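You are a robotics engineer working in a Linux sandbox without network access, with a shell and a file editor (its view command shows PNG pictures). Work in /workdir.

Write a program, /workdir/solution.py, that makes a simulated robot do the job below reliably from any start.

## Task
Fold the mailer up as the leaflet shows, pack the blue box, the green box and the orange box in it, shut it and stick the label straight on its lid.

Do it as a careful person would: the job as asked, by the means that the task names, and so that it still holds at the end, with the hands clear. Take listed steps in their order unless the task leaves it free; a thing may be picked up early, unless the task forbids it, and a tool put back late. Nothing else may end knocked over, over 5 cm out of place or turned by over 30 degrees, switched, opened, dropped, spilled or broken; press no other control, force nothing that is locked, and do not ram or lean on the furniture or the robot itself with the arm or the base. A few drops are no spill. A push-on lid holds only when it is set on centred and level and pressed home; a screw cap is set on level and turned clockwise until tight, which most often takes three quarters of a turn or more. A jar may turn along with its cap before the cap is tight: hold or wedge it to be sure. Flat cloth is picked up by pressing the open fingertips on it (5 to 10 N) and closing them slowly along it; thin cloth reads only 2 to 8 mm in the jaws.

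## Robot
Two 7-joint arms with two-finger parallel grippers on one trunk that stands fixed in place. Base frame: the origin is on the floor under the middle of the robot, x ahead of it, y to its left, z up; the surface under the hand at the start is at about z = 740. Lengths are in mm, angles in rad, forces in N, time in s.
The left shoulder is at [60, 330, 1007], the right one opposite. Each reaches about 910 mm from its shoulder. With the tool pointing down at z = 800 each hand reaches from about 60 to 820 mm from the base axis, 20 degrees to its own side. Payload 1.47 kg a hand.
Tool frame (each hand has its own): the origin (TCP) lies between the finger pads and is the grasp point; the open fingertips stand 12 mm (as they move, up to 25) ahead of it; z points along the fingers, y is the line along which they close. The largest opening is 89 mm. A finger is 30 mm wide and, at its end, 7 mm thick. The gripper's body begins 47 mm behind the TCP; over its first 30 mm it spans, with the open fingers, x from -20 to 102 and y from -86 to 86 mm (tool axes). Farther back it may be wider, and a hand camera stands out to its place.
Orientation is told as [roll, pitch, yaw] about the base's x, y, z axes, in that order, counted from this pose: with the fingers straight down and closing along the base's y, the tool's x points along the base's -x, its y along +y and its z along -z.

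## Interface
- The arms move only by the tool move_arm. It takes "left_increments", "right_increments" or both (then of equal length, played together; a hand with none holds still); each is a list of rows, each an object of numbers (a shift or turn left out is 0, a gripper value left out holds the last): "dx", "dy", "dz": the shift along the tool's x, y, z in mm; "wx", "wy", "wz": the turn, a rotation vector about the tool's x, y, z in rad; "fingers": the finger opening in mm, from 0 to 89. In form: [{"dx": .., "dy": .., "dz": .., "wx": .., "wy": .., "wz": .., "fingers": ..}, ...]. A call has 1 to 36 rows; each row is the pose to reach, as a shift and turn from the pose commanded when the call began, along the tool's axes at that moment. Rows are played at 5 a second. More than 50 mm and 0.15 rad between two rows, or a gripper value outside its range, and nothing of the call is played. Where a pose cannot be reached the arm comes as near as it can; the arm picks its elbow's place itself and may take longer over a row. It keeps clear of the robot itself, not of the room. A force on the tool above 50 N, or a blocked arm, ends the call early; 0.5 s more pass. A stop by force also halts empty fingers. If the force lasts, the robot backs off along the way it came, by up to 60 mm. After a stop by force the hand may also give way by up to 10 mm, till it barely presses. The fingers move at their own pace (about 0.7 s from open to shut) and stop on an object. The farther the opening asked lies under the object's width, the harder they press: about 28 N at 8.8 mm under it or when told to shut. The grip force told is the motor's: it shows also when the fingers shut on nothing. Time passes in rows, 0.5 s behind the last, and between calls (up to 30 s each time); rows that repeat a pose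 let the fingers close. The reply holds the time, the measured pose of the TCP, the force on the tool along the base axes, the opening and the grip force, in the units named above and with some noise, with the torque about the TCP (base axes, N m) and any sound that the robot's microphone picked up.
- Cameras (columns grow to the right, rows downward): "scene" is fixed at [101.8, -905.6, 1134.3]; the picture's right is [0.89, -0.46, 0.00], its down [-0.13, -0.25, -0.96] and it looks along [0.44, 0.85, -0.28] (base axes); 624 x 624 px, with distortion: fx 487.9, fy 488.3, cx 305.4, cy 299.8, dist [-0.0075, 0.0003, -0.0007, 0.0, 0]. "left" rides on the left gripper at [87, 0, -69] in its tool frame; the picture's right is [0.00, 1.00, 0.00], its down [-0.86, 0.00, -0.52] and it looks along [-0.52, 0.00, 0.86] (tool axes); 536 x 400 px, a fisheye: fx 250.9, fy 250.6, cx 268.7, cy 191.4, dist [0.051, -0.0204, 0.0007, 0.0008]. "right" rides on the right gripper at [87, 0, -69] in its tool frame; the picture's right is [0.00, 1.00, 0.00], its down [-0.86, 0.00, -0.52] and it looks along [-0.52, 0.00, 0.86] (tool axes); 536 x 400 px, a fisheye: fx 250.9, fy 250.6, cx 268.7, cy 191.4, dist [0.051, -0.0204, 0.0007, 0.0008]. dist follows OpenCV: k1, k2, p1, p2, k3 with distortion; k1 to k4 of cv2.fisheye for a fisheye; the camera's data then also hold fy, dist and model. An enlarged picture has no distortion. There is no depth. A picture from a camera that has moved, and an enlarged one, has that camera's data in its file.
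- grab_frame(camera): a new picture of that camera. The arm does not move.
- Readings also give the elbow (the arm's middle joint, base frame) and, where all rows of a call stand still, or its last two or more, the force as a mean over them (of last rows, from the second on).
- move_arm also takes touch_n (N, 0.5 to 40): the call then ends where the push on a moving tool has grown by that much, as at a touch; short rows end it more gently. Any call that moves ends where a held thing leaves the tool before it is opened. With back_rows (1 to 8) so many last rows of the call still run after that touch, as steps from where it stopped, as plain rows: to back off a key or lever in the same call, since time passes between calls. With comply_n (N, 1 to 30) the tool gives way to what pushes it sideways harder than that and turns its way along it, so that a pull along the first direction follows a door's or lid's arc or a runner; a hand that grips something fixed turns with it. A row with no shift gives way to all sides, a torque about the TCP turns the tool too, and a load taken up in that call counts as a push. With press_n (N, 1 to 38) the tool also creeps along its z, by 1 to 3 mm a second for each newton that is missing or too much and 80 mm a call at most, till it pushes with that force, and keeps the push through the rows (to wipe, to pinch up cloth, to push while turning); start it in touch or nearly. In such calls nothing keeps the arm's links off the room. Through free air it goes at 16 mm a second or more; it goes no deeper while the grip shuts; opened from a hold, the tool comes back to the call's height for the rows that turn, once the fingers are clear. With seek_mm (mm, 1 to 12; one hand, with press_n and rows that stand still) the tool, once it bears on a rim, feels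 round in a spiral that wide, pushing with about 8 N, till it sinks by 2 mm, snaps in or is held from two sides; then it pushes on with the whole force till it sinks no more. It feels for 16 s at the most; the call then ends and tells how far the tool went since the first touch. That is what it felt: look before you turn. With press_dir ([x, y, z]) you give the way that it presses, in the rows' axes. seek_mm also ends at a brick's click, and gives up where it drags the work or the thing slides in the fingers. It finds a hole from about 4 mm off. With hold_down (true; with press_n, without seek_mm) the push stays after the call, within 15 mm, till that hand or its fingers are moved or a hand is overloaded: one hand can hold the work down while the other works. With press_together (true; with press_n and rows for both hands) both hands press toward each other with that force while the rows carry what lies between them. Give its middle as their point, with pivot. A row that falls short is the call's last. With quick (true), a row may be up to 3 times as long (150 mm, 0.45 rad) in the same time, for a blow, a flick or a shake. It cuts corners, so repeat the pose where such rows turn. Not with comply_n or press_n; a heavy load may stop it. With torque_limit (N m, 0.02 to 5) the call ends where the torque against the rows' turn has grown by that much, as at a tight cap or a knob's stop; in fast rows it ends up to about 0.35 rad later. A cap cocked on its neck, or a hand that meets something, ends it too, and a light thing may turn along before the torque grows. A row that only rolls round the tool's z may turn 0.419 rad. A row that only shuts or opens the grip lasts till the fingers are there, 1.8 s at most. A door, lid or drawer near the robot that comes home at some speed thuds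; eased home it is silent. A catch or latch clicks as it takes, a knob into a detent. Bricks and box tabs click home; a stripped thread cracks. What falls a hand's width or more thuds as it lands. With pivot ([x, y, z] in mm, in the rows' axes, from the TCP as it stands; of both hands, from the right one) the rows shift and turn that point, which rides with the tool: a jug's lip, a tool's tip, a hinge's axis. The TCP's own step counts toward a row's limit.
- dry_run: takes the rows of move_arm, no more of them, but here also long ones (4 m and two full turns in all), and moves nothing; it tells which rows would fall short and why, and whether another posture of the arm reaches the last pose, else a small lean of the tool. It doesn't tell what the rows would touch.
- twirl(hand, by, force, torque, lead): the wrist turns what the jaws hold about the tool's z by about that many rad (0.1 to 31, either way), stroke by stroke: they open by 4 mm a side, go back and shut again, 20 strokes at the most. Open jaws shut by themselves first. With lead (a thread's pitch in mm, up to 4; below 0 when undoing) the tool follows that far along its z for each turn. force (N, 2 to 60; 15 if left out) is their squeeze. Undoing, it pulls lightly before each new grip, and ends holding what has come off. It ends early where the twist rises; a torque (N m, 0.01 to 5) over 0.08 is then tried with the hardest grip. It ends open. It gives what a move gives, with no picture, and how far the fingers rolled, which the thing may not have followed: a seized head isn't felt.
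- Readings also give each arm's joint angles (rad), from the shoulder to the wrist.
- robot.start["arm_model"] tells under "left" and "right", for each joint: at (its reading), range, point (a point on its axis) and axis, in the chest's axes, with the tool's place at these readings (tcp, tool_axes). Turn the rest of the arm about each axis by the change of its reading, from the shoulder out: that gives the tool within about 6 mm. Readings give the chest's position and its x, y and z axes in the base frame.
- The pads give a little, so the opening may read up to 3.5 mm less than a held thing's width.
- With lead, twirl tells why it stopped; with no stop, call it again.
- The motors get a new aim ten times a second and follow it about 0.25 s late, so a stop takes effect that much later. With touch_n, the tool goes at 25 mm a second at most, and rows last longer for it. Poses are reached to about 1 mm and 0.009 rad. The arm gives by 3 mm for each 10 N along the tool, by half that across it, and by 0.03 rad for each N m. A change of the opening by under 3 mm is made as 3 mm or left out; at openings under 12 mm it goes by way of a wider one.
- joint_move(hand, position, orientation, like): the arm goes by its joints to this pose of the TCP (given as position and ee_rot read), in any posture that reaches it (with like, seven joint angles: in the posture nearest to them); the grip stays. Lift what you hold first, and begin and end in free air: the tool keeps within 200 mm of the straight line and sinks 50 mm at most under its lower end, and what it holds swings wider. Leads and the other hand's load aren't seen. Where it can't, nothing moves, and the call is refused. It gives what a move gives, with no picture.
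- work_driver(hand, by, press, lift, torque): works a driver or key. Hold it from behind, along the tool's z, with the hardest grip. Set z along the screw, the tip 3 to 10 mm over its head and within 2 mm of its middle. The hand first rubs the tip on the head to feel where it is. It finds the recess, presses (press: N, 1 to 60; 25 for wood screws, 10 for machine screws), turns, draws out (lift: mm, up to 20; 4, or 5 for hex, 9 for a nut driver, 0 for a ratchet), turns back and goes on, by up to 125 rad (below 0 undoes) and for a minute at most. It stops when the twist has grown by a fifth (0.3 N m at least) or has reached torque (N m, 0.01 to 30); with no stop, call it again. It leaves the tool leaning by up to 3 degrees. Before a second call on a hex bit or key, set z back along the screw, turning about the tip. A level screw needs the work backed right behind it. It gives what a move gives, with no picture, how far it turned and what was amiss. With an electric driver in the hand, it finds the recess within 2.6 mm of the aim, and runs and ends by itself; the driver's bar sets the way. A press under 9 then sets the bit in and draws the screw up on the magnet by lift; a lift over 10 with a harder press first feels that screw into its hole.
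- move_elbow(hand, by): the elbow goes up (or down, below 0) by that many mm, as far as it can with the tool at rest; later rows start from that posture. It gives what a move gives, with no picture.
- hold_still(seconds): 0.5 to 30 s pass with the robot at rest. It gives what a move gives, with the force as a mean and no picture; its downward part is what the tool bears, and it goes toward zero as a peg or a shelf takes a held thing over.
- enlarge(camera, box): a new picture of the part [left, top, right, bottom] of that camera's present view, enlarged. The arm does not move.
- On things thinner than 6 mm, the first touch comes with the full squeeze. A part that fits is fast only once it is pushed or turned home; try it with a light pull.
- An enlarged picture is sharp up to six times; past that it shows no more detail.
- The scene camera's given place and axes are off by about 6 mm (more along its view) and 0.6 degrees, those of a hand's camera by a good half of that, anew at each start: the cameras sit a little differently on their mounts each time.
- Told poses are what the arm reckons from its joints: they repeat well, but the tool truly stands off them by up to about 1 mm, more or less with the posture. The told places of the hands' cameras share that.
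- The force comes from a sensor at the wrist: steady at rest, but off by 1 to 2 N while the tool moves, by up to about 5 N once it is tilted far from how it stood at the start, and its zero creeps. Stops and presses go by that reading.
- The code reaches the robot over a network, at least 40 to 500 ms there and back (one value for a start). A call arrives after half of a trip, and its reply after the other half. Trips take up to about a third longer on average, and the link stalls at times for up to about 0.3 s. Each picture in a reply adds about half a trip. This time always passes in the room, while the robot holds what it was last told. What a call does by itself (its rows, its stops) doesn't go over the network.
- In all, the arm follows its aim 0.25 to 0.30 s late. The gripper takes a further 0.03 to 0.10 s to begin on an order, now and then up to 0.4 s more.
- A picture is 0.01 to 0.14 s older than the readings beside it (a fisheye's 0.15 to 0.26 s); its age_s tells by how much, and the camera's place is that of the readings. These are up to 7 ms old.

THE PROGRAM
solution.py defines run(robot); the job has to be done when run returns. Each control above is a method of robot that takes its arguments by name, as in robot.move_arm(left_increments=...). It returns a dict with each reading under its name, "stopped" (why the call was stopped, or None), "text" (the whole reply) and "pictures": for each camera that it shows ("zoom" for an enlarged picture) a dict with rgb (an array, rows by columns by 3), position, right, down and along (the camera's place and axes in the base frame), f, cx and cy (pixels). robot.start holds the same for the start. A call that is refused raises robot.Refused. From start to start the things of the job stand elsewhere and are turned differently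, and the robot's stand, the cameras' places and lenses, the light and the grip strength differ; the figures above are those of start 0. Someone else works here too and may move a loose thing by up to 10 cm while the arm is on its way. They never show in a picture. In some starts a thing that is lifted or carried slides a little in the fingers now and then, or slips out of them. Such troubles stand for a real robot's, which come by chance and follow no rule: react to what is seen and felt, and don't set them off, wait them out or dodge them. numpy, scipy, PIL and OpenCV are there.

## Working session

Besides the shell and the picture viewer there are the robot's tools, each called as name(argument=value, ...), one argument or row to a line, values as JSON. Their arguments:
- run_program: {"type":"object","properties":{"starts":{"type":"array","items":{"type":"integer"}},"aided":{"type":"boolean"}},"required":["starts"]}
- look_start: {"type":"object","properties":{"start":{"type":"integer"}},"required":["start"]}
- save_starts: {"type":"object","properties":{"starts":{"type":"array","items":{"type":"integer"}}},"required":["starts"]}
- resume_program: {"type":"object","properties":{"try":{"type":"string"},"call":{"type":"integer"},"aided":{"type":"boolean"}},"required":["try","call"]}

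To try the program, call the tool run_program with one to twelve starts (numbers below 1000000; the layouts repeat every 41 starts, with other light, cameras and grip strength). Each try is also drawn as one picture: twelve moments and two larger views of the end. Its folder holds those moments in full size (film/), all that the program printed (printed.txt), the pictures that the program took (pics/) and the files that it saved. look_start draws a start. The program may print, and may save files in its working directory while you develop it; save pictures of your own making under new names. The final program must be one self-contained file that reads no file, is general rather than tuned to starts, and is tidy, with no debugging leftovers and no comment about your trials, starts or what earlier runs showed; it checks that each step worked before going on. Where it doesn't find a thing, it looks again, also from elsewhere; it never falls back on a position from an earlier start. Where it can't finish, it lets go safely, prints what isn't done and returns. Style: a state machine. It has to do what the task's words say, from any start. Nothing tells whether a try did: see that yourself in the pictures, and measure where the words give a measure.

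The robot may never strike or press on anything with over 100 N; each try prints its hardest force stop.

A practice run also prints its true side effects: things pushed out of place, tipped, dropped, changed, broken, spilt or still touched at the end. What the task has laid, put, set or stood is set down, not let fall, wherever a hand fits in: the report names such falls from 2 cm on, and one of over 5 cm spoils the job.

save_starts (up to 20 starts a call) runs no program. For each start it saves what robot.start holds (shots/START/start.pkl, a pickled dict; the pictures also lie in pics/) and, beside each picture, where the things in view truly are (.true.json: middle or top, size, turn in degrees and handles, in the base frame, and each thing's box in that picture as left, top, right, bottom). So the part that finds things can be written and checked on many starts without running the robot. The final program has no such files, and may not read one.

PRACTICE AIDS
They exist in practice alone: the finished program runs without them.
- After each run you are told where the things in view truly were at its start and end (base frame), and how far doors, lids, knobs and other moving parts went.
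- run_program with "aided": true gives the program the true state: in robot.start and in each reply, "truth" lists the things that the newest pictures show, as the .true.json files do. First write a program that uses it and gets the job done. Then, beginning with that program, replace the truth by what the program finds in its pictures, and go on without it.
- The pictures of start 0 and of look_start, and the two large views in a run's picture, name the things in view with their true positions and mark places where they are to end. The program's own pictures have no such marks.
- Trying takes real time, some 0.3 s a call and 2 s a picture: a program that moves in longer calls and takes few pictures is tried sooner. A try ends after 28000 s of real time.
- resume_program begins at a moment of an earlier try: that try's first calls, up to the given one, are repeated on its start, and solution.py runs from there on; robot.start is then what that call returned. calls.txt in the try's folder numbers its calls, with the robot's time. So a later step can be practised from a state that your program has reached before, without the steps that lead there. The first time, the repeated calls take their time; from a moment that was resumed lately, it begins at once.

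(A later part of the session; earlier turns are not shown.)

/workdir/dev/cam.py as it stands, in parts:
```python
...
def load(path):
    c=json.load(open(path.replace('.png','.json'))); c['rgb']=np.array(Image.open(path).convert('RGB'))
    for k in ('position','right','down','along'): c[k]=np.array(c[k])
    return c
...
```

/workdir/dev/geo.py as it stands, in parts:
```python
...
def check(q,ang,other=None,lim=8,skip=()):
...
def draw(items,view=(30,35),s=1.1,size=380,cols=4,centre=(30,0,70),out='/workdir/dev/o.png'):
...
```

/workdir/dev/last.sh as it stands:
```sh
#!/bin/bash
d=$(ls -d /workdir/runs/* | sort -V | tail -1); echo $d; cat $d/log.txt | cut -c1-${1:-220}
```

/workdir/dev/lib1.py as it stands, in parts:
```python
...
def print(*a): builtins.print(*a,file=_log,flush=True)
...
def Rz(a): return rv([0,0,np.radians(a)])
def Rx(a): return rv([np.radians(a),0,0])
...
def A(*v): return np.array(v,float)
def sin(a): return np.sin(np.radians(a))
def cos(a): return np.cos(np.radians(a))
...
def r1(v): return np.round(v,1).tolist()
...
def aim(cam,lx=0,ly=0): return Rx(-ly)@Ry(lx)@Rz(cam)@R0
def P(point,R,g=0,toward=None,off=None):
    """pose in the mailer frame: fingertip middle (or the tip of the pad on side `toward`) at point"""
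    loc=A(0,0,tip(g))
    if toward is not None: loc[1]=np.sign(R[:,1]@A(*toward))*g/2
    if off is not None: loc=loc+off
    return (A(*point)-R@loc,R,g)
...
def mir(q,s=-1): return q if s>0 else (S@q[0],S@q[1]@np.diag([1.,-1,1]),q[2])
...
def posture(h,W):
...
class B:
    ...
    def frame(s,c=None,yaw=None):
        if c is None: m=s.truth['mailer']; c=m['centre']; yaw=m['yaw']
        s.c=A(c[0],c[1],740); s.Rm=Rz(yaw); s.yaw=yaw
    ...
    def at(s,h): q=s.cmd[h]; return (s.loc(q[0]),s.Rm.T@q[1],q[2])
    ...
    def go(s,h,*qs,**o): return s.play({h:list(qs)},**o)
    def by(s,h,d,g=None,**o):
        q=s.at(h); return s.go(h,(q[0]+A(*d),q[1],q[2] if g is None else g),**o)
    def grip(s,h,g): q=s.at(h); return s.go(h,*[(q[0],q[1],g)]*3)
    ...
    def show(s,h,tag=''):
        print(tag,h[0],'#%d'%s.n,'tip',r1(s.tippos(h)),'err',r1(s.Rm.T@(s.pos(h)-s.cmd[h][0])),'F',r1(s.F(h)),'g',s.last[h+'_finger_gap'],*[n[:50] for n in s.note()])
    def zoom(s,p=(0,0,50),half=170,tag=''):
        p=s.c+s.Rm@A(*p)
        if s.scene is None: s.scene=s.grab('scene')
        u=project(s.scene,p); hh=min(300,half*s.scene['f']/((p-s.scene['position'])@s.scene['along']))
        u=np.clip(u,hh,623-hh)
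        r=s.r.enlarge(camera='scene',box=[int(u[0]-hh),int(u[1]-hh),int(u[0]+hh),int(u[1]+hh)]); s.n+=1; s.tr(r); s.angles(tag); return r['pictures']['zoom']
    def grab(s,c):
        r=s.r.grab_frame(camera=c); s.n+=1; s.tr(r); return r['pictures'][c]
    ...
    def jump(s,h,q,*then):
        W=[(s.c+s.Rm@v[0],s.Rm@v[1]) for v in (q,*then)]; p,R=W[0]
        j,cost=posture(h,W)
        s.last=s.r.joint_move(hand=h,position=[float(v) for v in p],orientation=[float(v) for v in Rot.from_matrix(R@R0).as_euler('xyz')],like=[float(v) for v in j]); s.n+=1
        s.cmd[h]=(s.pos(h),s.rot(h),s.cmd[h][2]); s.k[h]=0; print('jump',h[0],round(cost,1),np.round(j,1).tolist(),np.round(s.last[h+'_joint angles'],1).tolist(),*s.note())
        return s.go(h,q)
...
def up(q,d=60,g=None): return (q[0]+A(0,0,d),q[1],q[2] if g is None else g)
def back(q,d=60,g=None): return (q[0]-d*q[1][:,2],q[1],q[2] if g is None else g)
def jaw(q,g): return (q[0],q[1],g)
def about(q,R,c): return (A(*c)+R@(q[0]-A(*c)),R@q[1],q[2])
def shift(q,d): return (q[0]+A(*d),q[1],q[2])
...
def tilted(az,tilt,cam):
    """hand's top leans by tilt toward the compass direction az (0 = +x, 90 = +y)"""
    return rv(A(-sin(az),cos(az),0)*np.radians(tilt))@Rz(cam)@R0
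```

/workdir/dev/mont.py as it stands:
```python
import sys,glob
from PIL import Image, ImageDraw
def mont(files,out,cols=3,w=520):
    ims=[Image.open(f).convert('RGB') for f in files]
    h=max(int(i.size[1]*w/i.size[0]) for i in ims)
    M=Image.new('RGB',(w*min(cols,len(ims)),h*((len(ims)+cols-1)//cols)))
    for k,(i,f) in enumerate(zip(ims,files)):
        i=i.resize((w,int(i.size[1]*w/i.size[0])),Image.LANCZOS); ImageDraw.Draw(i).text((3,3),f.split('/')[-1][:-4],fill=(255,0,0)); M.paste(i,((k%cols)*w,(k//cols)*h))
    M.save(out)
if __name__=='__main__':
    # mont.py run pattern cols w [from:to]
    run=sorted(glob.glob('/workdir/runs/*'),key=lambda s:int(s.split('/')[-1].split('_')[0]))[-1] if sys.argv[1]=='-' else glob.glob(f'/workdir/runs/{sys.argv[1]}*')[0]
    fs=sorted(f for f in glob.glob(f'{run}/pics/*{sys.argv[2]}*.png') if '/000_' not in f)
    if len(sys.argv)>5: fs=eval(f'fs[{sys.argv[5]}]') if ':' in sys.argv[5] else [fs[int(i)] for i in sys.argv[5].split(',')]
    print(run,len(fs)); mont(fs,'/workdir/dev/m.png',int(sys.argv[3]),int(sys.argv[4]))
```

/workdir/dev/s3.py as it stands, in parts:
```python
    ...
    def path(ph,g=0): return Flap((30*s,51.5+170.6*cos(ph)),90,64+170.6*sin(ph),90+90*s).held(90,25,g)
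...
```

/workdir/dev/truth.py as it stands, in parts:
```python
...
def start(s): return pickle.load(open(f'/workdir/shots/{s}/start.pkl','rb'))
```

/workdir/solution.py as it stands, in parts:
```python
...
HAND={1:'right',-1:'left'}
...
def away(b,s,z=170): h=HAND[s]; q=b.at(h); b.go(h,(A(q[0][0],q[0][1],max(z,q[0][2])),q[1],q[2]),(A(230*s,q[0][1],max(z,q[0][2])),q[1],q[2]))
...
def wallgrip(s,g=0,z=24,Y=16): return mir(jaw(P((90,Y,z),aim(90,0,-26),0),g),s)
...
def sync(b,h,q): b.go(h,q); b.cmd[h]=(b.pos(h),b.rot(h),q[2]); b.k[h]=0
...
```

View /workdir/dev/m.png

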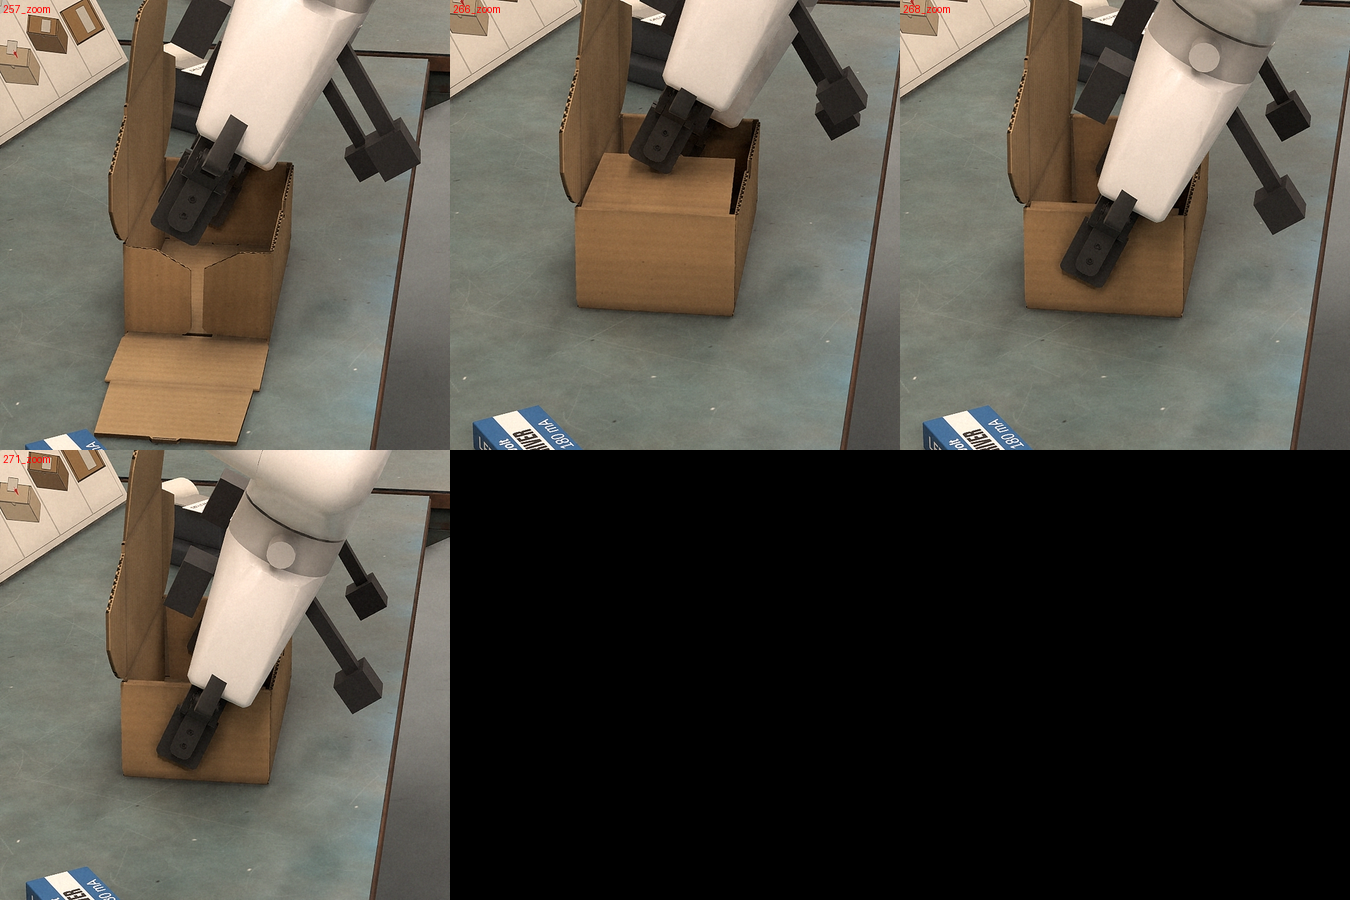

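```bash
cd /workdir
cat > dev/s6.py <<'EOF'
FING=np.array([(sx*x,sy*y,-z) for sx in (1,-1) for sy in (1,-1) for x,y,z in [(12,6,0)]+[(16,6,z) for z in range(4,46)]+[(8.5,11.5,z) for z in range(5,46)]],float)
def touch(o,u,n,L,D,R,pre=0):
    F=FING@R.T; F=F[F@u<=D]
    return P(A(*o)+u*(L-D)+n*(1.5-pre-(F@n).min()),R,0)
def wingR(beta,e=15): return tilted(-beta,90-e,180-beta)
def wing(s,ph,pre=0,beta=30): return mir(touch((82,51.5,125),A(cos(ph),-sin(ph),0),A(sin(ph),cos(ph),0),61,18,wingR(beta),pre),s)
def tuckat(s,t,pre=0,X=35): return mir(touch((X,51.5,172),A(0,-sin(t),cos(t)),A(0,cos(t),sin(t)),64,16,aim(90,10,-np.interp(t,(30,150),(0,42))),pre),s)
def corner(s,g=0): return mir(jaw(P((90,-14,54),aim(90,0,-35),0),g),s)
def lidpt(a,s_,d=0): return A(0,51.5-s_*sin(a)-d*cos(a),72.4+s_*cos(a)-d*sin(a))
def wedge(s,a,g=48,tau=114,X=10):
    h=(180-tau)/2; depth=(g/2-1.5/cos(h))/np.tan(np.radians(h))
    q=P(A(X,51.5,172.1)+depth*A(0,-sin(h),-cos(h)),aim(180,0,h),g)
    return mir(about(q,Rx(a),(0,51.5,72.4)),s)
EOF
cat > dev/t6.py <<'EOF'
from geo import *
for f in ('s2.py','s3.py','s4.py','s5.py','s6.py'): exec(open(f).read())
E=dict(fw=90,bw=90,rfe=90,lfe=90,rbe=90,lbe=90,row=90,low=90,rwt=88,lwt=88,riw=92,liw=92,tf=14)
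items=[]
print('corner',check(corner(-1,9.5),dict(E,tf=104,llw=95),lim=10))
for t in (14,60,120,170): a=dict(E,tf=t); print('t',t,check(tuckat(1,t),a,corner(-1,9.5))); 
items.append(([tuckat(1,170),corner(-1,9.5)],a))
for p in (0,30,90,130,170): a=dict(E,tf=102,rlw=p); print('w',p,check(wing(1,p),a,corner(-1,9.5)))
items.append(([wing(1,170),corner(-1,9.5)],a))
for l in (0,30,53,62): a=dict(E,tf=114,rlw=95,llw=95,lid=l); print('l',l,check(wedge(1,l),a,mir(P((95,0,75),aim(90,20,0),0),-1)))
items.append(([wedge(1,62),mir(P((95,0,75),aim(90,20,0),0),-1)],a))
draw(items,view=[(30,25),(90,5)],cols=3,centre=(0,0,120),s=0.9)
c=A(400,97,740);Rm=Rz(-88)
for name,W in (('wing',[wing(1,0),wing(1,90),wing(1,170)]),('tuck',[tuckat(1,14),tuckat(1,170)]),('wedge',[wedge(1,0),wedge(1,62)])):
    for h,s in (('right',1),('left',-1)):
        j,cost=posture(h,[(c+Rm@mir(q,s)[0],Rm@mir(q,s)[1]) for q in W]); print(name,h,r1(j),round(cost,1))
EOF
cd dev; python t6.py
```

```text
corner ['f+/fw 6', 'f-/fw 3', 'kn/fw 9', 'f+/lfe 3', 'f-/lfe 4', 'f+/low 0', 'f-/low 7', 'f+/lwt 2', 'f-/lwt 1', 'f+/liw 7', 'f-/liw 0']
t 14 ['f+/tf 0', 'f-/tf 0']
t 60 ['f+/tf 1', 'f-/tf 0']
t 120 ['f+/tf 1', 'f-/tf 0']
t 170 ['f+/lid 7', 'f-/lid 6', 'f+/tf 1', 'f-/tf 0']
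w 0 ['f+/rlw 0', 'kn/rlw 7']
w 30 ['f+/rlw 0']
w 90 ['f+/rlw 0', 'f-/rlw 3']
w 130 ['f+/rlw 1', 'f-/rlw 0']
w 170 ['f-/lid 6', 'f+/rlw 5', 'f-/rlw 0']
l 0 ['f-/lid 0', 'f+/tf 0']
l 30 ['f-/lid 0', 'f+/tf 0']
l 53 ['f-/lid 0', 'f+/tf 0']
l 62 ['f+/fw 4', 'f-/lid 0', 'f+/tf 0']
wing right [-0.6, 0.9, 0.8, 2.6, -0.8, -0.9, 2.6] 0.2
wing left [-1.9, 1.3, 1.4, 2.8, 0.5, 0.1, 1.0] 3.0
tuck right [-0.3, 0.4, 1.2, 1.8, -0.3, 1.1, -2.2] 0.8
tuck left [-1.2, 0.9, 1.9, 2.1, -0.8, 1.3, -2.1] 1.4
wedge right [0.6, 0.8, 0.1, 1.0, 0.3, 1.7, 2.2] 51.2
wedge left [-0.4, 0.6, 1.0, 1.7, -0.2, 1.6, 2.3] 3.2
```

View /workdir/dev/o.png

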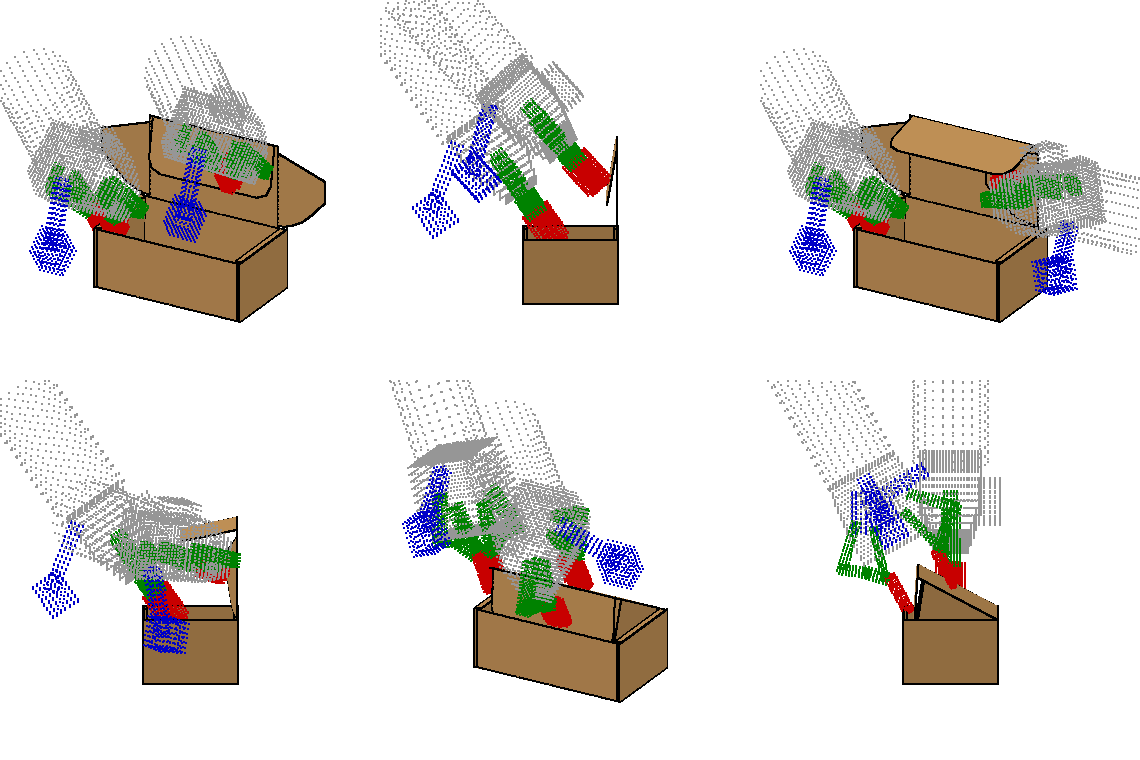

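```bash
cd /workdir; sed -i 's/return tilted(-beta,90-e,180-beta)/return tilted(-beta,90-e,-beta)/' dev/s6.py; sed -i 's/jaw(P((90,-14,54),aim(90,0,-35),0),g)/jaw(P((90,-10,53),aim(90,0,-35),0),g)/' dev/s6.py; (cd dev; python t6.py)
cat >> dev/s6.py <<'EOF'
def holdcorner(b,s):
    h=HAND[s]; q=corner(s,30); b.jump(h,back(q,90),q); b.go(h,q); b.grip(h,0); b.go(h,up(corner(s),-5)); b.show(h,'corner')
def letcorner(b,s): h=HAND[s]; b.go(h,corner(s)); b.grip(h,26); b.go(h,back(b.at(h),70))
def foldtuck(b,s,t0=14):
    w=HAND[s]; b.jump(w,up(tuckat(s,t0,-12),40),tuckat(s,t0),tuckat(s,90),tuckat(s,170)); b.go(w,tuckat(s,t0,-12))
    b.go(w,*[tuckat(s,t) for t in range(t0,91,8)]); b.show(w,90); b.zoom((0,30,130),150)
    b.go(w,*[tuckat(s,t) for t in range(98,171,8)],*[tuckat(s,170,8)]*25); b.show(w,170); b.zoom((0,30,130),150)
    b.go(w,*[tuckat(s,t) for t in range(162,80,-8)],up(tuckat(s,80,-10),60)); b.zoom((0,30,130),150)
def foldwing(b,s):
    w=HAND[s]; q=wing(s,0,-12); b.jump(w,shift(q,(90*s,0,60)),q,wing(s,90),wing(s,170)); b.go(w,shift(q,(40*s,0,0)),q)
    b.go(w,*[wing(s,t) for t in range(0,91,10)]); b.show(w,90); b.show(HAND[-s]); b.zoom((0,30,130),150)
    b.go(w,*[wing(s,t) for t in range(100,171,10)],*[wing(s,170,6)]*12); b.show(w,170); b.zoom((0,30,130),150)
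    b.go(w,*[wing(s,t) for t in range(160,70,-10)],back(wing(s,80,-10),60)); b.zoom((0,30,130),150)
EOF
cat > dev/e16.py <<'EOF'
def run(robot):
    b=B(robot,223); b.frame((400,97),-88)
    b.cmd['right']=jaw(b.cmd['right'],0)
    b.grip('left',24); sync(b,'left',back(b.at('left'),80)); b.grip('right',24); sync(b,'right',back(b.at('right'),80)); away(b,1); b.grab('scene'); b.frame()
    holdcorner(b,-1); b.grip('right',0)
    foldtuck(b,1); away(b,1,250)
    foldwing(b,1); b.by('right',(60,0,80)); letcorner(b,-1); away(b,-1); b.zoom((0,30,130),150)
EOF
cat dev/lib1.py dev/s[2-6].py dev/e16.py > solution.py
```

```text
corner ['f+/fw 8', 'f-/fw 6', 'f+/lfe 3', 'f-/lfe 4', 'f+/lbe 8', 'f-/lbe 8', 'f+/low 0', 'f-/low 7', 'f+/lwt 2', 'f-/lwt 1', 'f+/liw 7', 'f-/liw 0']
t 14 ['f+/tf 0', 'f-/tf 0']
t 60 ['f+/tf 1', 'f-/tf 0']
t 120 ['f+/tf 1', 'f-/tf 0']
t 170 ['f+/lid 7', 'f-/lid 6', 'f+/tf 1', 'f-/tf 0']
w 0 ['f-/rlw 0', 'kn/rlw 7']
w 30 ['f-/rlw 0']
w 90 ['f+/rlw 3', 'f-/rlw 0']
w 130 ['f+/rlw 0', 'f-/rlw 1']
w 170 ['f+/lid 6', 'f+/rlw 0', 'f-/rlw 5']
l 0 ['f-/lid 0', 'f+/tf 0']
l 30 ['f-/lid 0', 'f+/tf 0']
l 53 ['f-/lid 0', 'f+/tf 0']
l 62 ['f+/fw 4', 'f-/lid 0', 'f+/tf 0']
wing right [-0.6, 0.9, 0.7, 2.6, -0.9, -0.9, -0.4] 0.1
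wing left [-0.9, 0.7, 0.4, 2.5, -1.6, -1.0, -0.0] 1.0
tuck right [-0.3, 0.4, 1.2, 1.8, -0.3, 1.1, -2.2] 0.8
tuck left [-1.2, 0.9, 1.9, 2.1, -0.8, 1.3, -2.1] 1.4
wedge right [0.6, 0.8, 0.1, 1.0, 0.3, 1.7, 2.2] 51.2
wedge left [-0.4, 0.6, 1.0, 1.7, -0.2, 1.6, 2.3] 3.2
```

resume_program(
  try="044_start4",
  call=223,
  aided=true,
)

```text
start 4: the program crashed; ended at 374 s after 7 calls; force stops 1, the hardest at 70 N; side effects: none; picture: runs/045_start4/film.png
truly, at the start (base frame, mm): mailer middle [456.0, 66.0, 741.0], turned -86.0 degrees; blue box middle [428.0, 402.0, 748.0], turned -52.0 degrees; mailer inside top [460.0, 66.0, 743.0], turned -86.0 degrees; green box middle [547.0, 429.0, 748.0], turned 31.0 degrees; orange box middle [612.0, 286.0, 748.0], turned -41.0 degrees; label middle [445.0, -289.0, 800.0], turned -123.0 degrees; mailer right outer wall middle [464.0, -63.0, 741.0], turned to -0.0 degrees (shut 90.0, open 0.0); mailer right wall top middle [467.0, -102.0, 741.0], turned to -0.0 degrees (shut 90.0, open 0.0); mailer right front ear middle [378.0, -53.0, 741.0], turned to -0.0 degrees (shut 90.0, open 0.0); mailer right back ear middle [549.0, -41.0, 741.0], turned to 0.0 degrees (shut 90.0, open 0.0); mailer right inner wall middle [470.0, -140.0, 741.0], turned to -0.0 degrees (shut 90.0, open 0.0); mailer front wall middle [369.0, 60.0, 741.0], turned to 0.0 degrees (shut 90.0, open 0.0); mailer back wall middle [542.0, 72.0, 741.0], turned to -0.0 degrees (shut 90.0, open 0.0); mailer right lid wing middle [634.0, -30.0, 741.0], turned to 0.0 degrees (shut 90.0, open 0.0); mailer lid middle [628.0, 77.0, 741.0], turned to -0.0 degrees (shut 90.0, open 0.0); mailer left front ear middle [363.0, 172.0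, 741.0], turned to -0.0 degrees (shut 90.0, open 0.0)
truly, at the end (base frame, mm): mailer middle [401.0, 97.0, 741.0], turned -88.0 degrees; blue box middle [428.0, 402.0, 748.0], turned -52.0 degrees; mailer inside top [405.0, 97.0, 743.0], turned -88.0 degrees; green box middle [547.0, 429.0, 748.0], turned 31.0 degrees; orange box middle [612.0, 286.0, 748.0], turned -41.0 degrees; label middle [445.0, -289.0, 800.0], turned -123.0 degrees; mailer left wall top middle [398.0, 187.0, 812.0], turned to 94.3 degrees (shut 90.0, open 0.0); mailer left front ear middle [369.0, 186.0, 776.0], turned to 89.5 degrees (shut 90.0, open 0.0); mailer left inner wall middle [398.0, 183.0, 777.0], turned to 85.1 degrees (shut 90.0, open 0.0); mailer left outer wall middle [398.0, 191.0, 777.0], turned to 89.6 degrees (shut 90.0, open 0.0); mailer left lid wing middle [449.0, 207.0, 862.0], turned to 0.3 degrees (shut 90.0, open 0.0); mailer left back ear middle [427.0, 188.0, 776.0], turned to 89.5 degrees (shut 90.0, open 0.0); mailer front wall middle [349.0, 95.0, 777.0], turned to 89.1 degrees (shut 90.0, open 0.0); mailer lid middle [453.0, 99.0, 862.0], turned to 0.6 degrees (shut 90.0, open 0.0); mailer back wall middle [453.0, 99.0, 777.0], turned to 89.6 degrees (shut 90.0, open 0.0); mailer tuck flap middle [450.0, 99.0, 944.0], turned to 6.1 degrees (shut 90.0, open 0.0)
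truly, parts that move: mailer right outer wall turns from 90 (shut) to 0 (open) degrees: -0 at the start, -0 to 90.4 on the way, 89.6 at the end; mailer right wall top turns from 90 (shut) to 0 (open) degrees: -0 at the start, -0 to 85.5 on the way, 84.2 at the end; mailer right front ear turns from 90 (shut) to 0 (open) degrees: -0 at the start, -0 to 90.7 on the way, 89.4 at the end; mailer right back ear turns from 90 (shut) to 0 (open) degrees: 0 at the start, 0 to 90.2 on the way, 89.5 at the end; mailer right inner wall turns from 90 (shut) to 0 (open) degrees: -0 at the start, -0 to 95.2 on the way, 95.2 at the end; mailer front wall turns from 90 (shut) to 0 (open) degrees: 0 at the start, 0 to 89.1 on the way, 89.1 at the end; mailer back wall turns from 90 (shut) to 0 (open) degrees: -0 at the start, -0 to 90.1 on the way, 89.6 at the end; mailer right lid wing turns from 90 (shut) to 0 (open) degrees: 0 at the start, 0 to 0.3 on the way, 0.3 at the end
Traceback (most recent call last):
  File "solution.py", line 331, in run
    holdcorner(b,-1); b.grip('right',0)
    ~~~~~~~~~~^^^^^^
  File "solution.py", line 315, in holdcorner
    h=HAND[s]; q=corner(s,30); b.jump(h,back(q,90),q); b.go(h,q); b.grip(h,0); b.go(h,up(corner(s),-5)); b.show(h,'corner')
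                               ~~~~~~^^^^^^^^^^^^^^^^
  File "solution.py", line 155, in jump
    s.last=s.r.joint_move(hand=h,position=[float(v) for v in p],orientation=[float(v) for v in Rot.from_matrix(R@R0).as_euler('xyz')],like=[float(v) for v in j]); s.n+=1
           ~~~~~~~~~~~~~~^^^^^^^^^^^^^^^^^^^^^^^^^^^^^^^^^^^^^^^^^^^^^^^^^^^^^^^^^^^^^^^^^^^^^^^^^^^^^^^^^^^^^^^^^^^^^^^^^^^^^^^^^^^^^^^^^^^^^^^^^^^^^^^^^^^^^^^^
Refused: it found no way there; nothing moved
```

```bash
cd /workdir; dev/last.sh; python dev/mont.py - zoom 4 380
```

```text
/workdir/runs/045_start4
/workdir/runs/045_start4 1
```

View /workdir/dev/m.png

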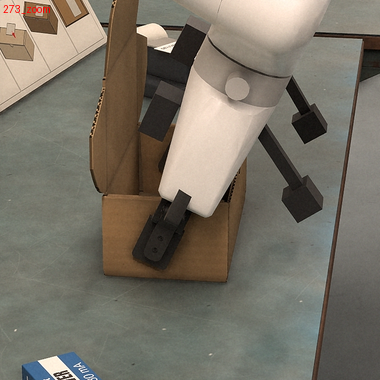

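```bash
cd /workdir; python - <<'EOF'
from PIL import Image
im=Image.open('runs/044_start4/film.png'); print(im.size); im.resize((im.size[0]*2//3,im.size[1]*2//3)).save('dev/m.png')
EOF
python - <<'EOF'
import pickle,pprint
s=pickle.load(open('/workdir/shots/4/start.pkl','rb'))
print(s.keys()); pprint.pprint(s['arm_model'],width=200,compact=True)
EOF
```

```text
(1280, 1000)
dict_keys(['stopped', 'text', 'time_s', 'left_position', 'left_ee_rot', 'left_contact_force', 'left_torque', 'left_finger_gap', 'left_finger_force', 'left_joint angles', 'left_elbow', 'right_position', 'right_ee_rot', 'right_contact_force', 'right_torque', 'right_finger_gap', 'right_finger_force', 'right_joint angles', 'right_elbow', 'chest position', 'chest axes', 'pictures', 'arm_model'])
{'left': {'at': [-1.3652, -0.47368, 0.86027, 2.00102, 0.35465, 1.47096, 2.54155],
          'axis': [[0.0, 0.0, -1.0], [-0.9789, 0.2041, 0.0], [0.0931, 0.4466, -0.8899], [-0.5008, 0.7935, 0.3458], [-0.821, -0.562, 0.1007], [-0.5649, 0.8252, 0.0003], [0.001, 0.0003, 1.0]],
          'point': [[60.0, 330.0, 0.0], [60.0, 330.0, 0.0], [32.7, 199.1, 260.7], [77.9, 220.9, 276.4], [380.3, 395.2, 314.2], [380.3, 395.2, 314.2], [442.9, 438.1, 217.1]],
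          'range': [[-3.05433, 3.05433], [-2.02458, 2.05949], [-3.05433, 3.05433], [-0.05236, 3.15905], [-3.05433, 3.05433], [-1.65806, 3.10669], [-3.05433, 3.05433]],
          'slides': [False, False, False, False, False, False, False],
          'tcp': [442.8, 438.1, 67.3],
          'tool_axes': [[-1.0, -0.0002, 0.001], [-0.0002, 1.0, -0.0003], [-0.001, -0.0003, -1.0]]},
 'right': {'at': [1.03097, 0.07348, -0.41015, 1.80781, 0.03072, 1.26693, -2.53073],
           'axis': [[0.0, 0.0, 1.0], [-0.8578, 0.514, 0.0], [0.0377, 0.0629, 0.9973], [-0.5821, 0.8126, -0.0293], [0.7807, 0.5485, -0.2995], [-0.5749, 0.8182, 0.0001], [-0.0002, -0.0001, -1.0]],
           'point': [[60.0, -330.0, 0.0], [60.0, -330.0, 0.0], [71.1, -311.6, 292.2], [113.7, -281.1, 288.7], [398.7, -78.0, 260.0], [398.7, -78.0, 260.0], [460.9, -34.3, 163.0]],
           'range': [[-3.05433, 3.05433], [-2.02458, 2.05949], [-3.05433, 3.05433], [-0.05236, 3.15905], [-3.05433, 3.05433], [-1.65806, 3.10669], [-3.05433, 3.05433]],
           'slides': [False, False, False, False, False, False, False],
           'tcp': [460.8, -34.3, 13.2],
           'tool_axes': [[-1.0, -0.0015, 0.0002], [-0.0015, 1.0, -0.0001], [-0.0002, -0.0001, -1.0]]}}
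```

View /workdir/dev/m.png

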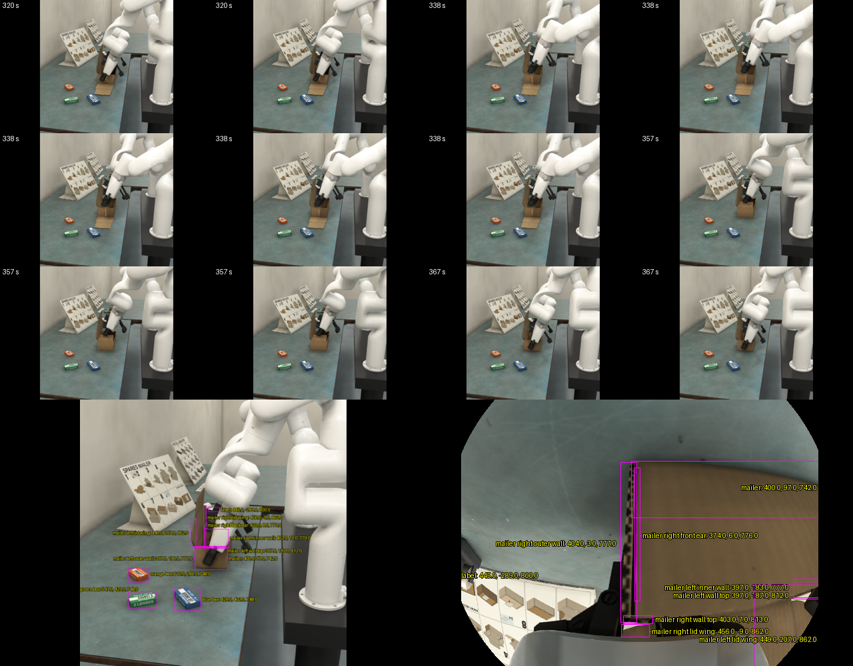

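```bash
cd /workdir; cat > dev/e16.py <<'EOF'
def run(robot):
    b=B(robot,223); b.frame((400,97),-88)
    b.cmd['right']=jaw(b.cmd['right'],0)
    b.grip('left',24); sync(b,'left',back(b.at('left'),80)); away(b,-1)
    b.frame((490,30),-90); b.go('right',wallgrip(1,0,27),step=20); b.grip('right',24); sync(b,'right',back(b.at('right'),80)); away(b,1); b.grab('scene'); b.frame()
    holdcorner(b,-1); b.grip('right',0)
    foldtuck(b,1,6); away(b,1,250)
    foldwing(b,1); b.by('right',(60,0,80)); letcorner(b,-1); away(b,-1); b.zoom((0,30,130),150)
EOF
cat dev/lib1.py dev/s[2-6].py dev/e16.py > solution.py
```

```text
(no output)
```

resume_program(
  try="044_start4",
  call=223,
  aided=true,
)

```text
start 4: the program ran to its end; ended at 430 s after 40 calls; force stops 0; side effects: none; picture: runs/046_start4/film.png
truly, at the start (base frame, mm): mailer middle [456.0, 66.0, 741.0], turned -86.0 degrees; blue box middle [428.0, 402.0, 748.0], turned -52.0 degrees; mailer inside top [460.0, 66.0, 743.0], turned -86.0 degrees; green box middle [547.0, 429.0, 748.0], turned 31.0 degrees; orange box middle [612.0, 286.0, 748.0], turned -41.0 degrees; label middle [445.0, -289.0, 800.0], turned -123.0 degrees; mailer right outer wall middle [464.0, -63.0, 741.0], turned to -0.0 degrees (shut 90.0, open 0.0); mailer right wall top middle [467.0, -102.0, 741.0], turned to -0.0 degrees (shut 90.0, open 0.0); mailer right front ear middle [378.0, -53.0, 741.0], turned to -0.0 degrees (shut 90.0, open 0.0); mailer right back ear middle [549.0, -41.0, 741.0], turned to 0.0 degrees (shut 90.0, open 0.0); mailer right inner wall middle [470.0, -140.0, 741.0], turned to -0.0 degrees (shut 90.0, open 0.0); mailer front wall middle [369.0, 60.0, 741.0], turned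 to 0.0 degrees (shut 90.0, open 0.0); mailer back wall middle [542.0, 72.0, 741.0], turned to -0.0 degrees (shut 90.0, open 0.0); mailer right lid wing middle [634.0, -30.0, 741.0], turned to 0.0 degrees (shut 90.0, open 0.0); mailer lid middle [628.0, 77.0, 741.0], turned to -0.0 degrees (shut 90.0, open 0.0); mailer left front ear middle [363.0, 172.0, 741.0], turned to -0.0 degrees (shut 90.0, open 0.0)
truly, at the end (base frame, mm): mailer middle [533.0, -9.0, 741.0], turned -86.0 degrees; blue box middle [428.0, 402.0, 748.0], turned -52.0 degrees; mailer inside top [537.0, -9.0, 743.0], turned -86.0 degrees; green box middle [547.0, 429.0, 748.0], turned 31.0 degrees; orange box middle [612.0, 286.0, 748.0], turned -41.0 degrees; label middle [445.0, -289.0, 800.0], turned -123.0 degrees; mailer right lid wing middle [590.0, -113.0, 862.0], turned to 0.2 degrees (shut 90.0, open 0.0); mailer right wall top middle [540.0, -99.0, 813.0], turned to 84.2 degrees (shut 90.0, open 0.0); mailer left lid wing middle [573.0, 102.0, 862.0], turned to 0.3 degrees (shut 90.0, open 0.0); mailer tuck flap middle [561.0, -7.0, 938.0], turned to 34.2 degrees (shut 90.0, open 0.0); mailer left wall top middle [526.0, 81.0, 812.0], turned to 92.8 degrees (shut 90.0, open 0.0); label feeder middle [486.0, -315.0, 775.0], turned -123.0 degrees; mailer right outer wall middle [540.0, -102.0, 777.0], turned to 89.6 degrees (shut 90.0, open 0.0); mailer right inner wall middle [539.0, -95.0, 779.0], turned to 95.2 degrees (shut 90.0, open 0.0); mailer left front ear middle [497.0, 79.0, 776.0], turned to 89.5 degrees (shut 90.0, open 0.0); mailer left outer wall middle [525.0, 84.0, 777.0], turned to 89.6 degrees (shut 90.0, open 0.0)
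truly, parts that move: mailer right outer wall turns from 90 (shut) to 0 (open) degrees: -0 at the start, -0 to 89.7 on the way, 89.6 at the end; mailer right wall top turns from 90 (shut) to 0 (open) degrees: -0 at the start, -0 to 85.3 on the way, 84.2 at the end; mailer right front ear turns from 90 (shut) to 0 (open) degrees: -0 at the start, -0 to 89.5 on the way, 89.5 at the end; mailer right back ear turns from 90 (shut) to 0 (open) degrees: 0 at the start, 0 to 89.5 on the way, 89.5 at the end; mailer right inner wall turns from 90 (shut) to 0 (open) degrees: -0 at the start, -0 to 95.2 on the way, 95.2 at the end; mailer front wall turns from 90 (shut) to 0 (open) degrees: 0 at the start, 0 to 89.4 on the way, 89.4 at the end; mailer back wall turns from 90 (shut) to 0 (open) degrees: -0 at the start, -0 to 90.2 on the way, 90.2 at the end; mailer right lid wing turns from 90 (shut) to 0 (open) degrees: 0 at the start, 0 to 0.3 on the way, 0.2 at the end
```

```bash
cd /workdir; dev/last.sh; python dev/mont.py - zoom 4 380
```

```text
/workdir/runs/046_start4
jump l 1.7 [0.5, -0.3, 0.0, 2.7, -1.1, 0.3, -1.6] [0.5, -0.3, 0.0, 2.7, -1.1, 0.3, -1.6]
corner l #236 tip [-90.4, -10.0, 48.4] err [-0.4, -0.1, 0.3] F [2.5, 0.5, -0.6] g 0.0
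jump r 0.8 [-0.3, 0.6, 1.1, 1.4, -0.4, 1.3, -2.4] [-0.3, 0.6, 1.1, 1.4, -0.4, 1.3, -2.4]
90 r #241 tip [35.5, 4.4, 182.9] err [0.5, 0.2, 0.3] F [1.3, 0.4, 2.5] g 0.0
   @  #243 fw=89 lfe=90 liw=86 low=90 lwt=93 lid=7 rwt=84 tf=72 ([537.0, -37.0, 746.0], -83.0, 3)
170 r #244 tip [35.0, 41.3, 124.6] err [-0.0, -0.2, -0.4] F [0.2, 0.9, 0.8] g 0.0
   @  #245 bw=90 fw=89 lfe=90 liw=86 low=90 lwt=93 rwt=84 tf=36 ([535.0, -32.0, 741.0], -90.0, 0)
   @  #247 bw=90 fw=89 lfe=90 liw=86 low=90 lwt=93 tf=36 ([535.0, -32.0, 741.0], -90.0, 0)
jump r 0.0 [-1.5, 1.3, 1.5, 2.5, -0.0, 0.1, -1.5] [-1.5, 1.3, 1.5, 2.5, -0.1, 0.1, -1.5]
90 r #252 tip [88.8, 8.5, 124.3] err [-0.4, 0.0, -0.7] F [1.7, -0.3, 0.9] g 0.0
 l #252 tip [-90.4, -9.8, 48.3] err [-0.4, 0.1, 0.2] F [2.4, 0.4, -1.2] g 0.0
   @  #253 fw=89 lfe=90 liw=87 low=90 lwt=93 lid=2 rfe=90 riw=95 row=90 rwt=84 ([533.0, -9.0, 741.0], -86.0, 0)
170 r #254 tip [40.1, 41.1, 124.2] err [0.0, -0.3, -0.8] F [1.6, -0.5, 1.0] g 0.0
   @  #255 bw=90 fw=89 lfe=90 liw=87 low=90 lwt=93 lid=2 riw=95 rwt=84 tf=34 ([533.0, -9.0, 741.0], -86.0, 0)
   @  #257 fw=89 lfe=90 liw=87 low=90 lwt=93 rfe=90 riw=95 row=90 rwt=84 ([533.0, -9.0, 741.0], -86.0, 0)
   @  #263 lfe=90 low=90 lwt=93 rfe=90 riw=95 row=90 rwt=84 tf=34 ([533.0, -9.0, 741.0], -86.0, 0)
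/workdir/runs/046_start4 8
```

View /workdir/dev/m.png

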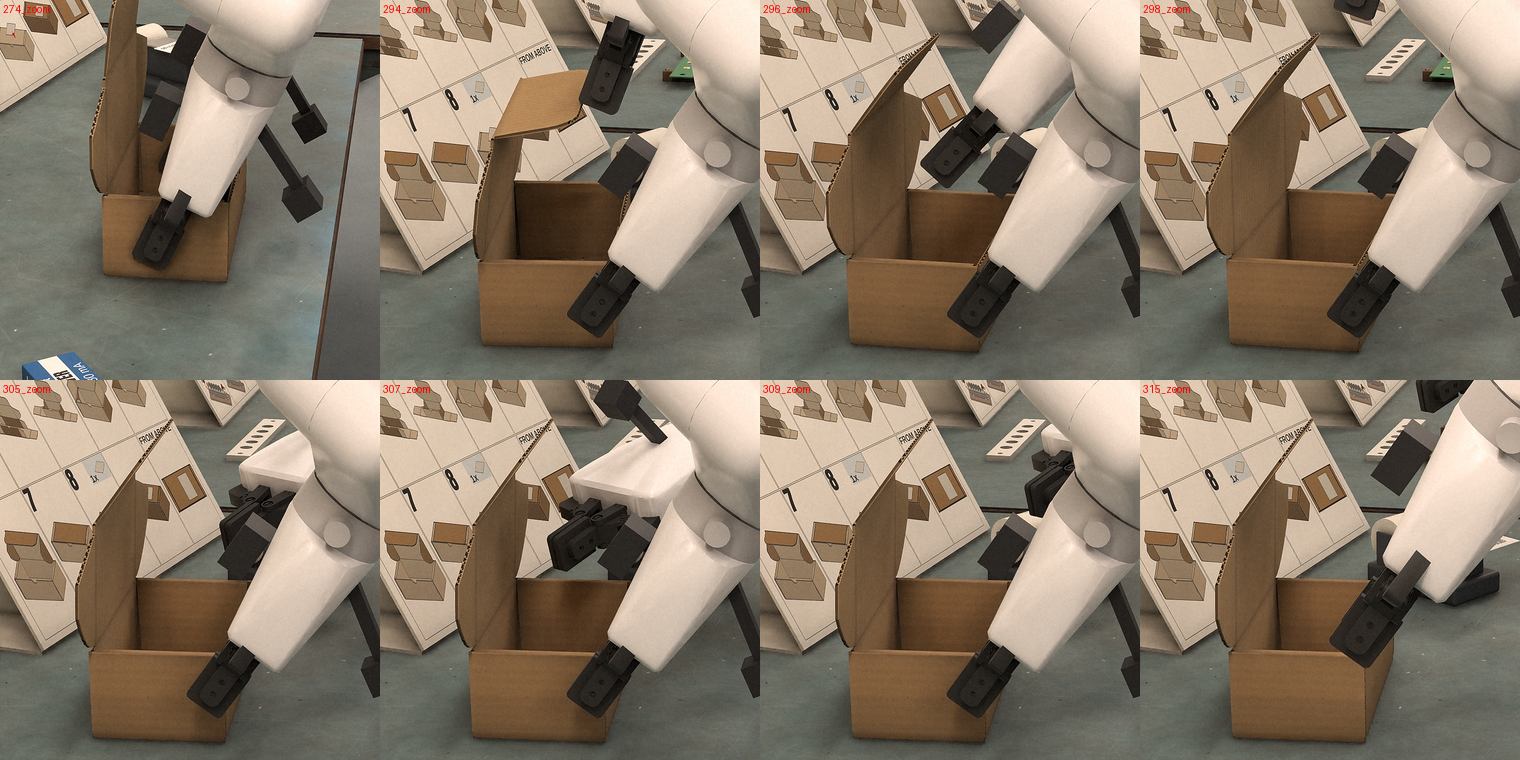

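```bash
cd /workdir; sed -n '222,244p' runs/046_start4/calls.txt | cut -c1-150; ls runs/046_start4/pics | tail -40 | head -16; ls runs/046_start4/film; python - <<'EOF'
import sys; sys.path.insert(0,'dev')
from mont import mont; import glob
mont(sorted(glob.glob('runs/046_start4/film/*'))[:6],'dev/m.png',3,460)
EOF
```

```text
222 366.5 s move_arm
223 366.6 s enlarge
224 368.4 s move_arm
225 370.2 s move_arm
226 372.1 s move_arm
227 373.9 s move_arm
228 375.2 s move_arm
229 376.2 s move_arm
230 378.0 s move_arm
231 378.1 s grab_frame
232 382.2 s joint_move
233 383.5 s move_arm
234 384.8 s move_arm
235 386.4 s move_arm
236 387.1 s move_arm
237 388.5 s move_arm
238 390.8 s joint_move
239 391.5 s move_arm
240 392.5 s move_arm
241 395.3 s move_arm
242 395.3 s grab_frame
243 395.4 s enlarge
244 403.1 s move_arm
274_zoom.json
274_zoom.png
282_scene.json
282_scene.png
293_scene.json
293_scene.png
294_zoom.json
294_zoom.png
296_zoom.json
296_zoom.png
298_zoom.json
298_zoom.png
305_zoom.json
305_zoom.png
307_zoom.json
307_zoom.png
00_366s.png
01_366s.png
02_378s.png
03_378s.png
04_378s.png
05_395s.png
06_395s.png
07_416s.png
08_416s.png
09_416s.png
10_430s.png
11_430s.png
```

View /workdir/dev/m.png

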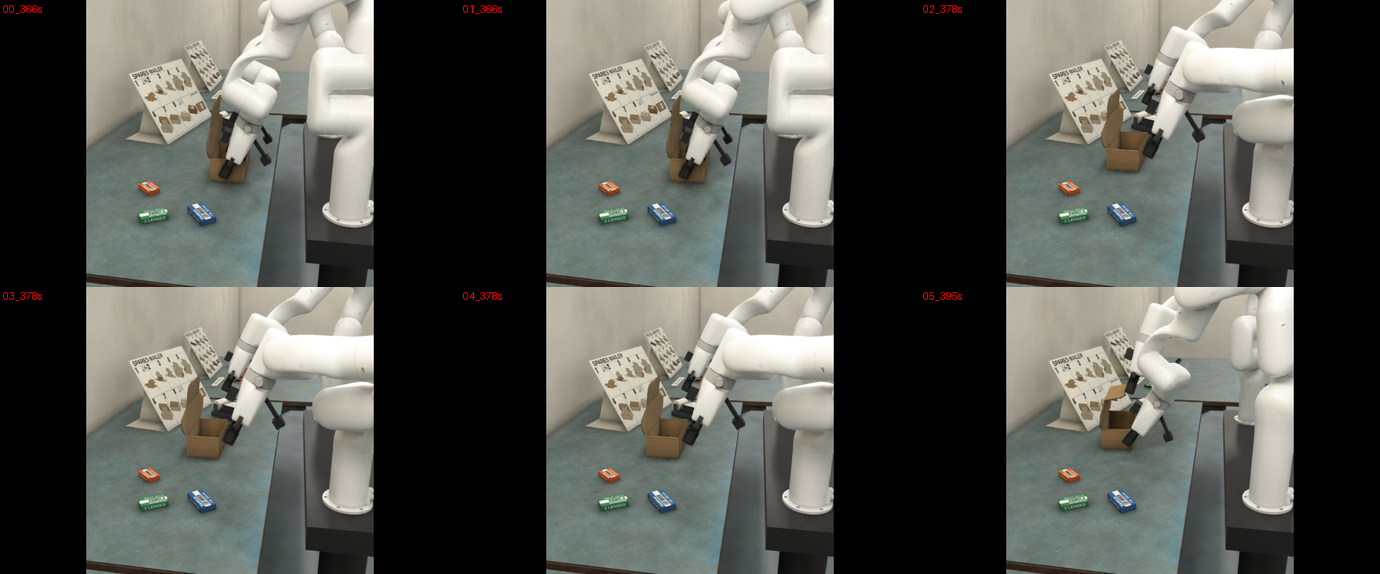

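```bash
cd /workdir; cp solution.py dev/keep.py; cat > solution.py <<'EOF'
import time
def run(robot):
    t=time.time()
    for k in range(8):
        robot.move_arm(left_increments=[{'dx':20*((i%2))} for i in range(1,25)])
    t1=time.time()
    for k in range(4): robot.grab_frame(camera='left')
    t2=time.time()
    for k in range(4): robot.enlarge(camera='left',box=[100,50,360,310])
    t3=time.time()
    r=robot.hold_still(seconds=20)
    t4=time.time()
    import numpy as np
    a=np.random.rand(300,300)
    for i in range(200): a@a
    print(round(t%1000,1),t1-t,t2-t1,t3-t2,t4-t3,time.time()-t4,r['time_s'])
EOF
```

```text
(no output)
```

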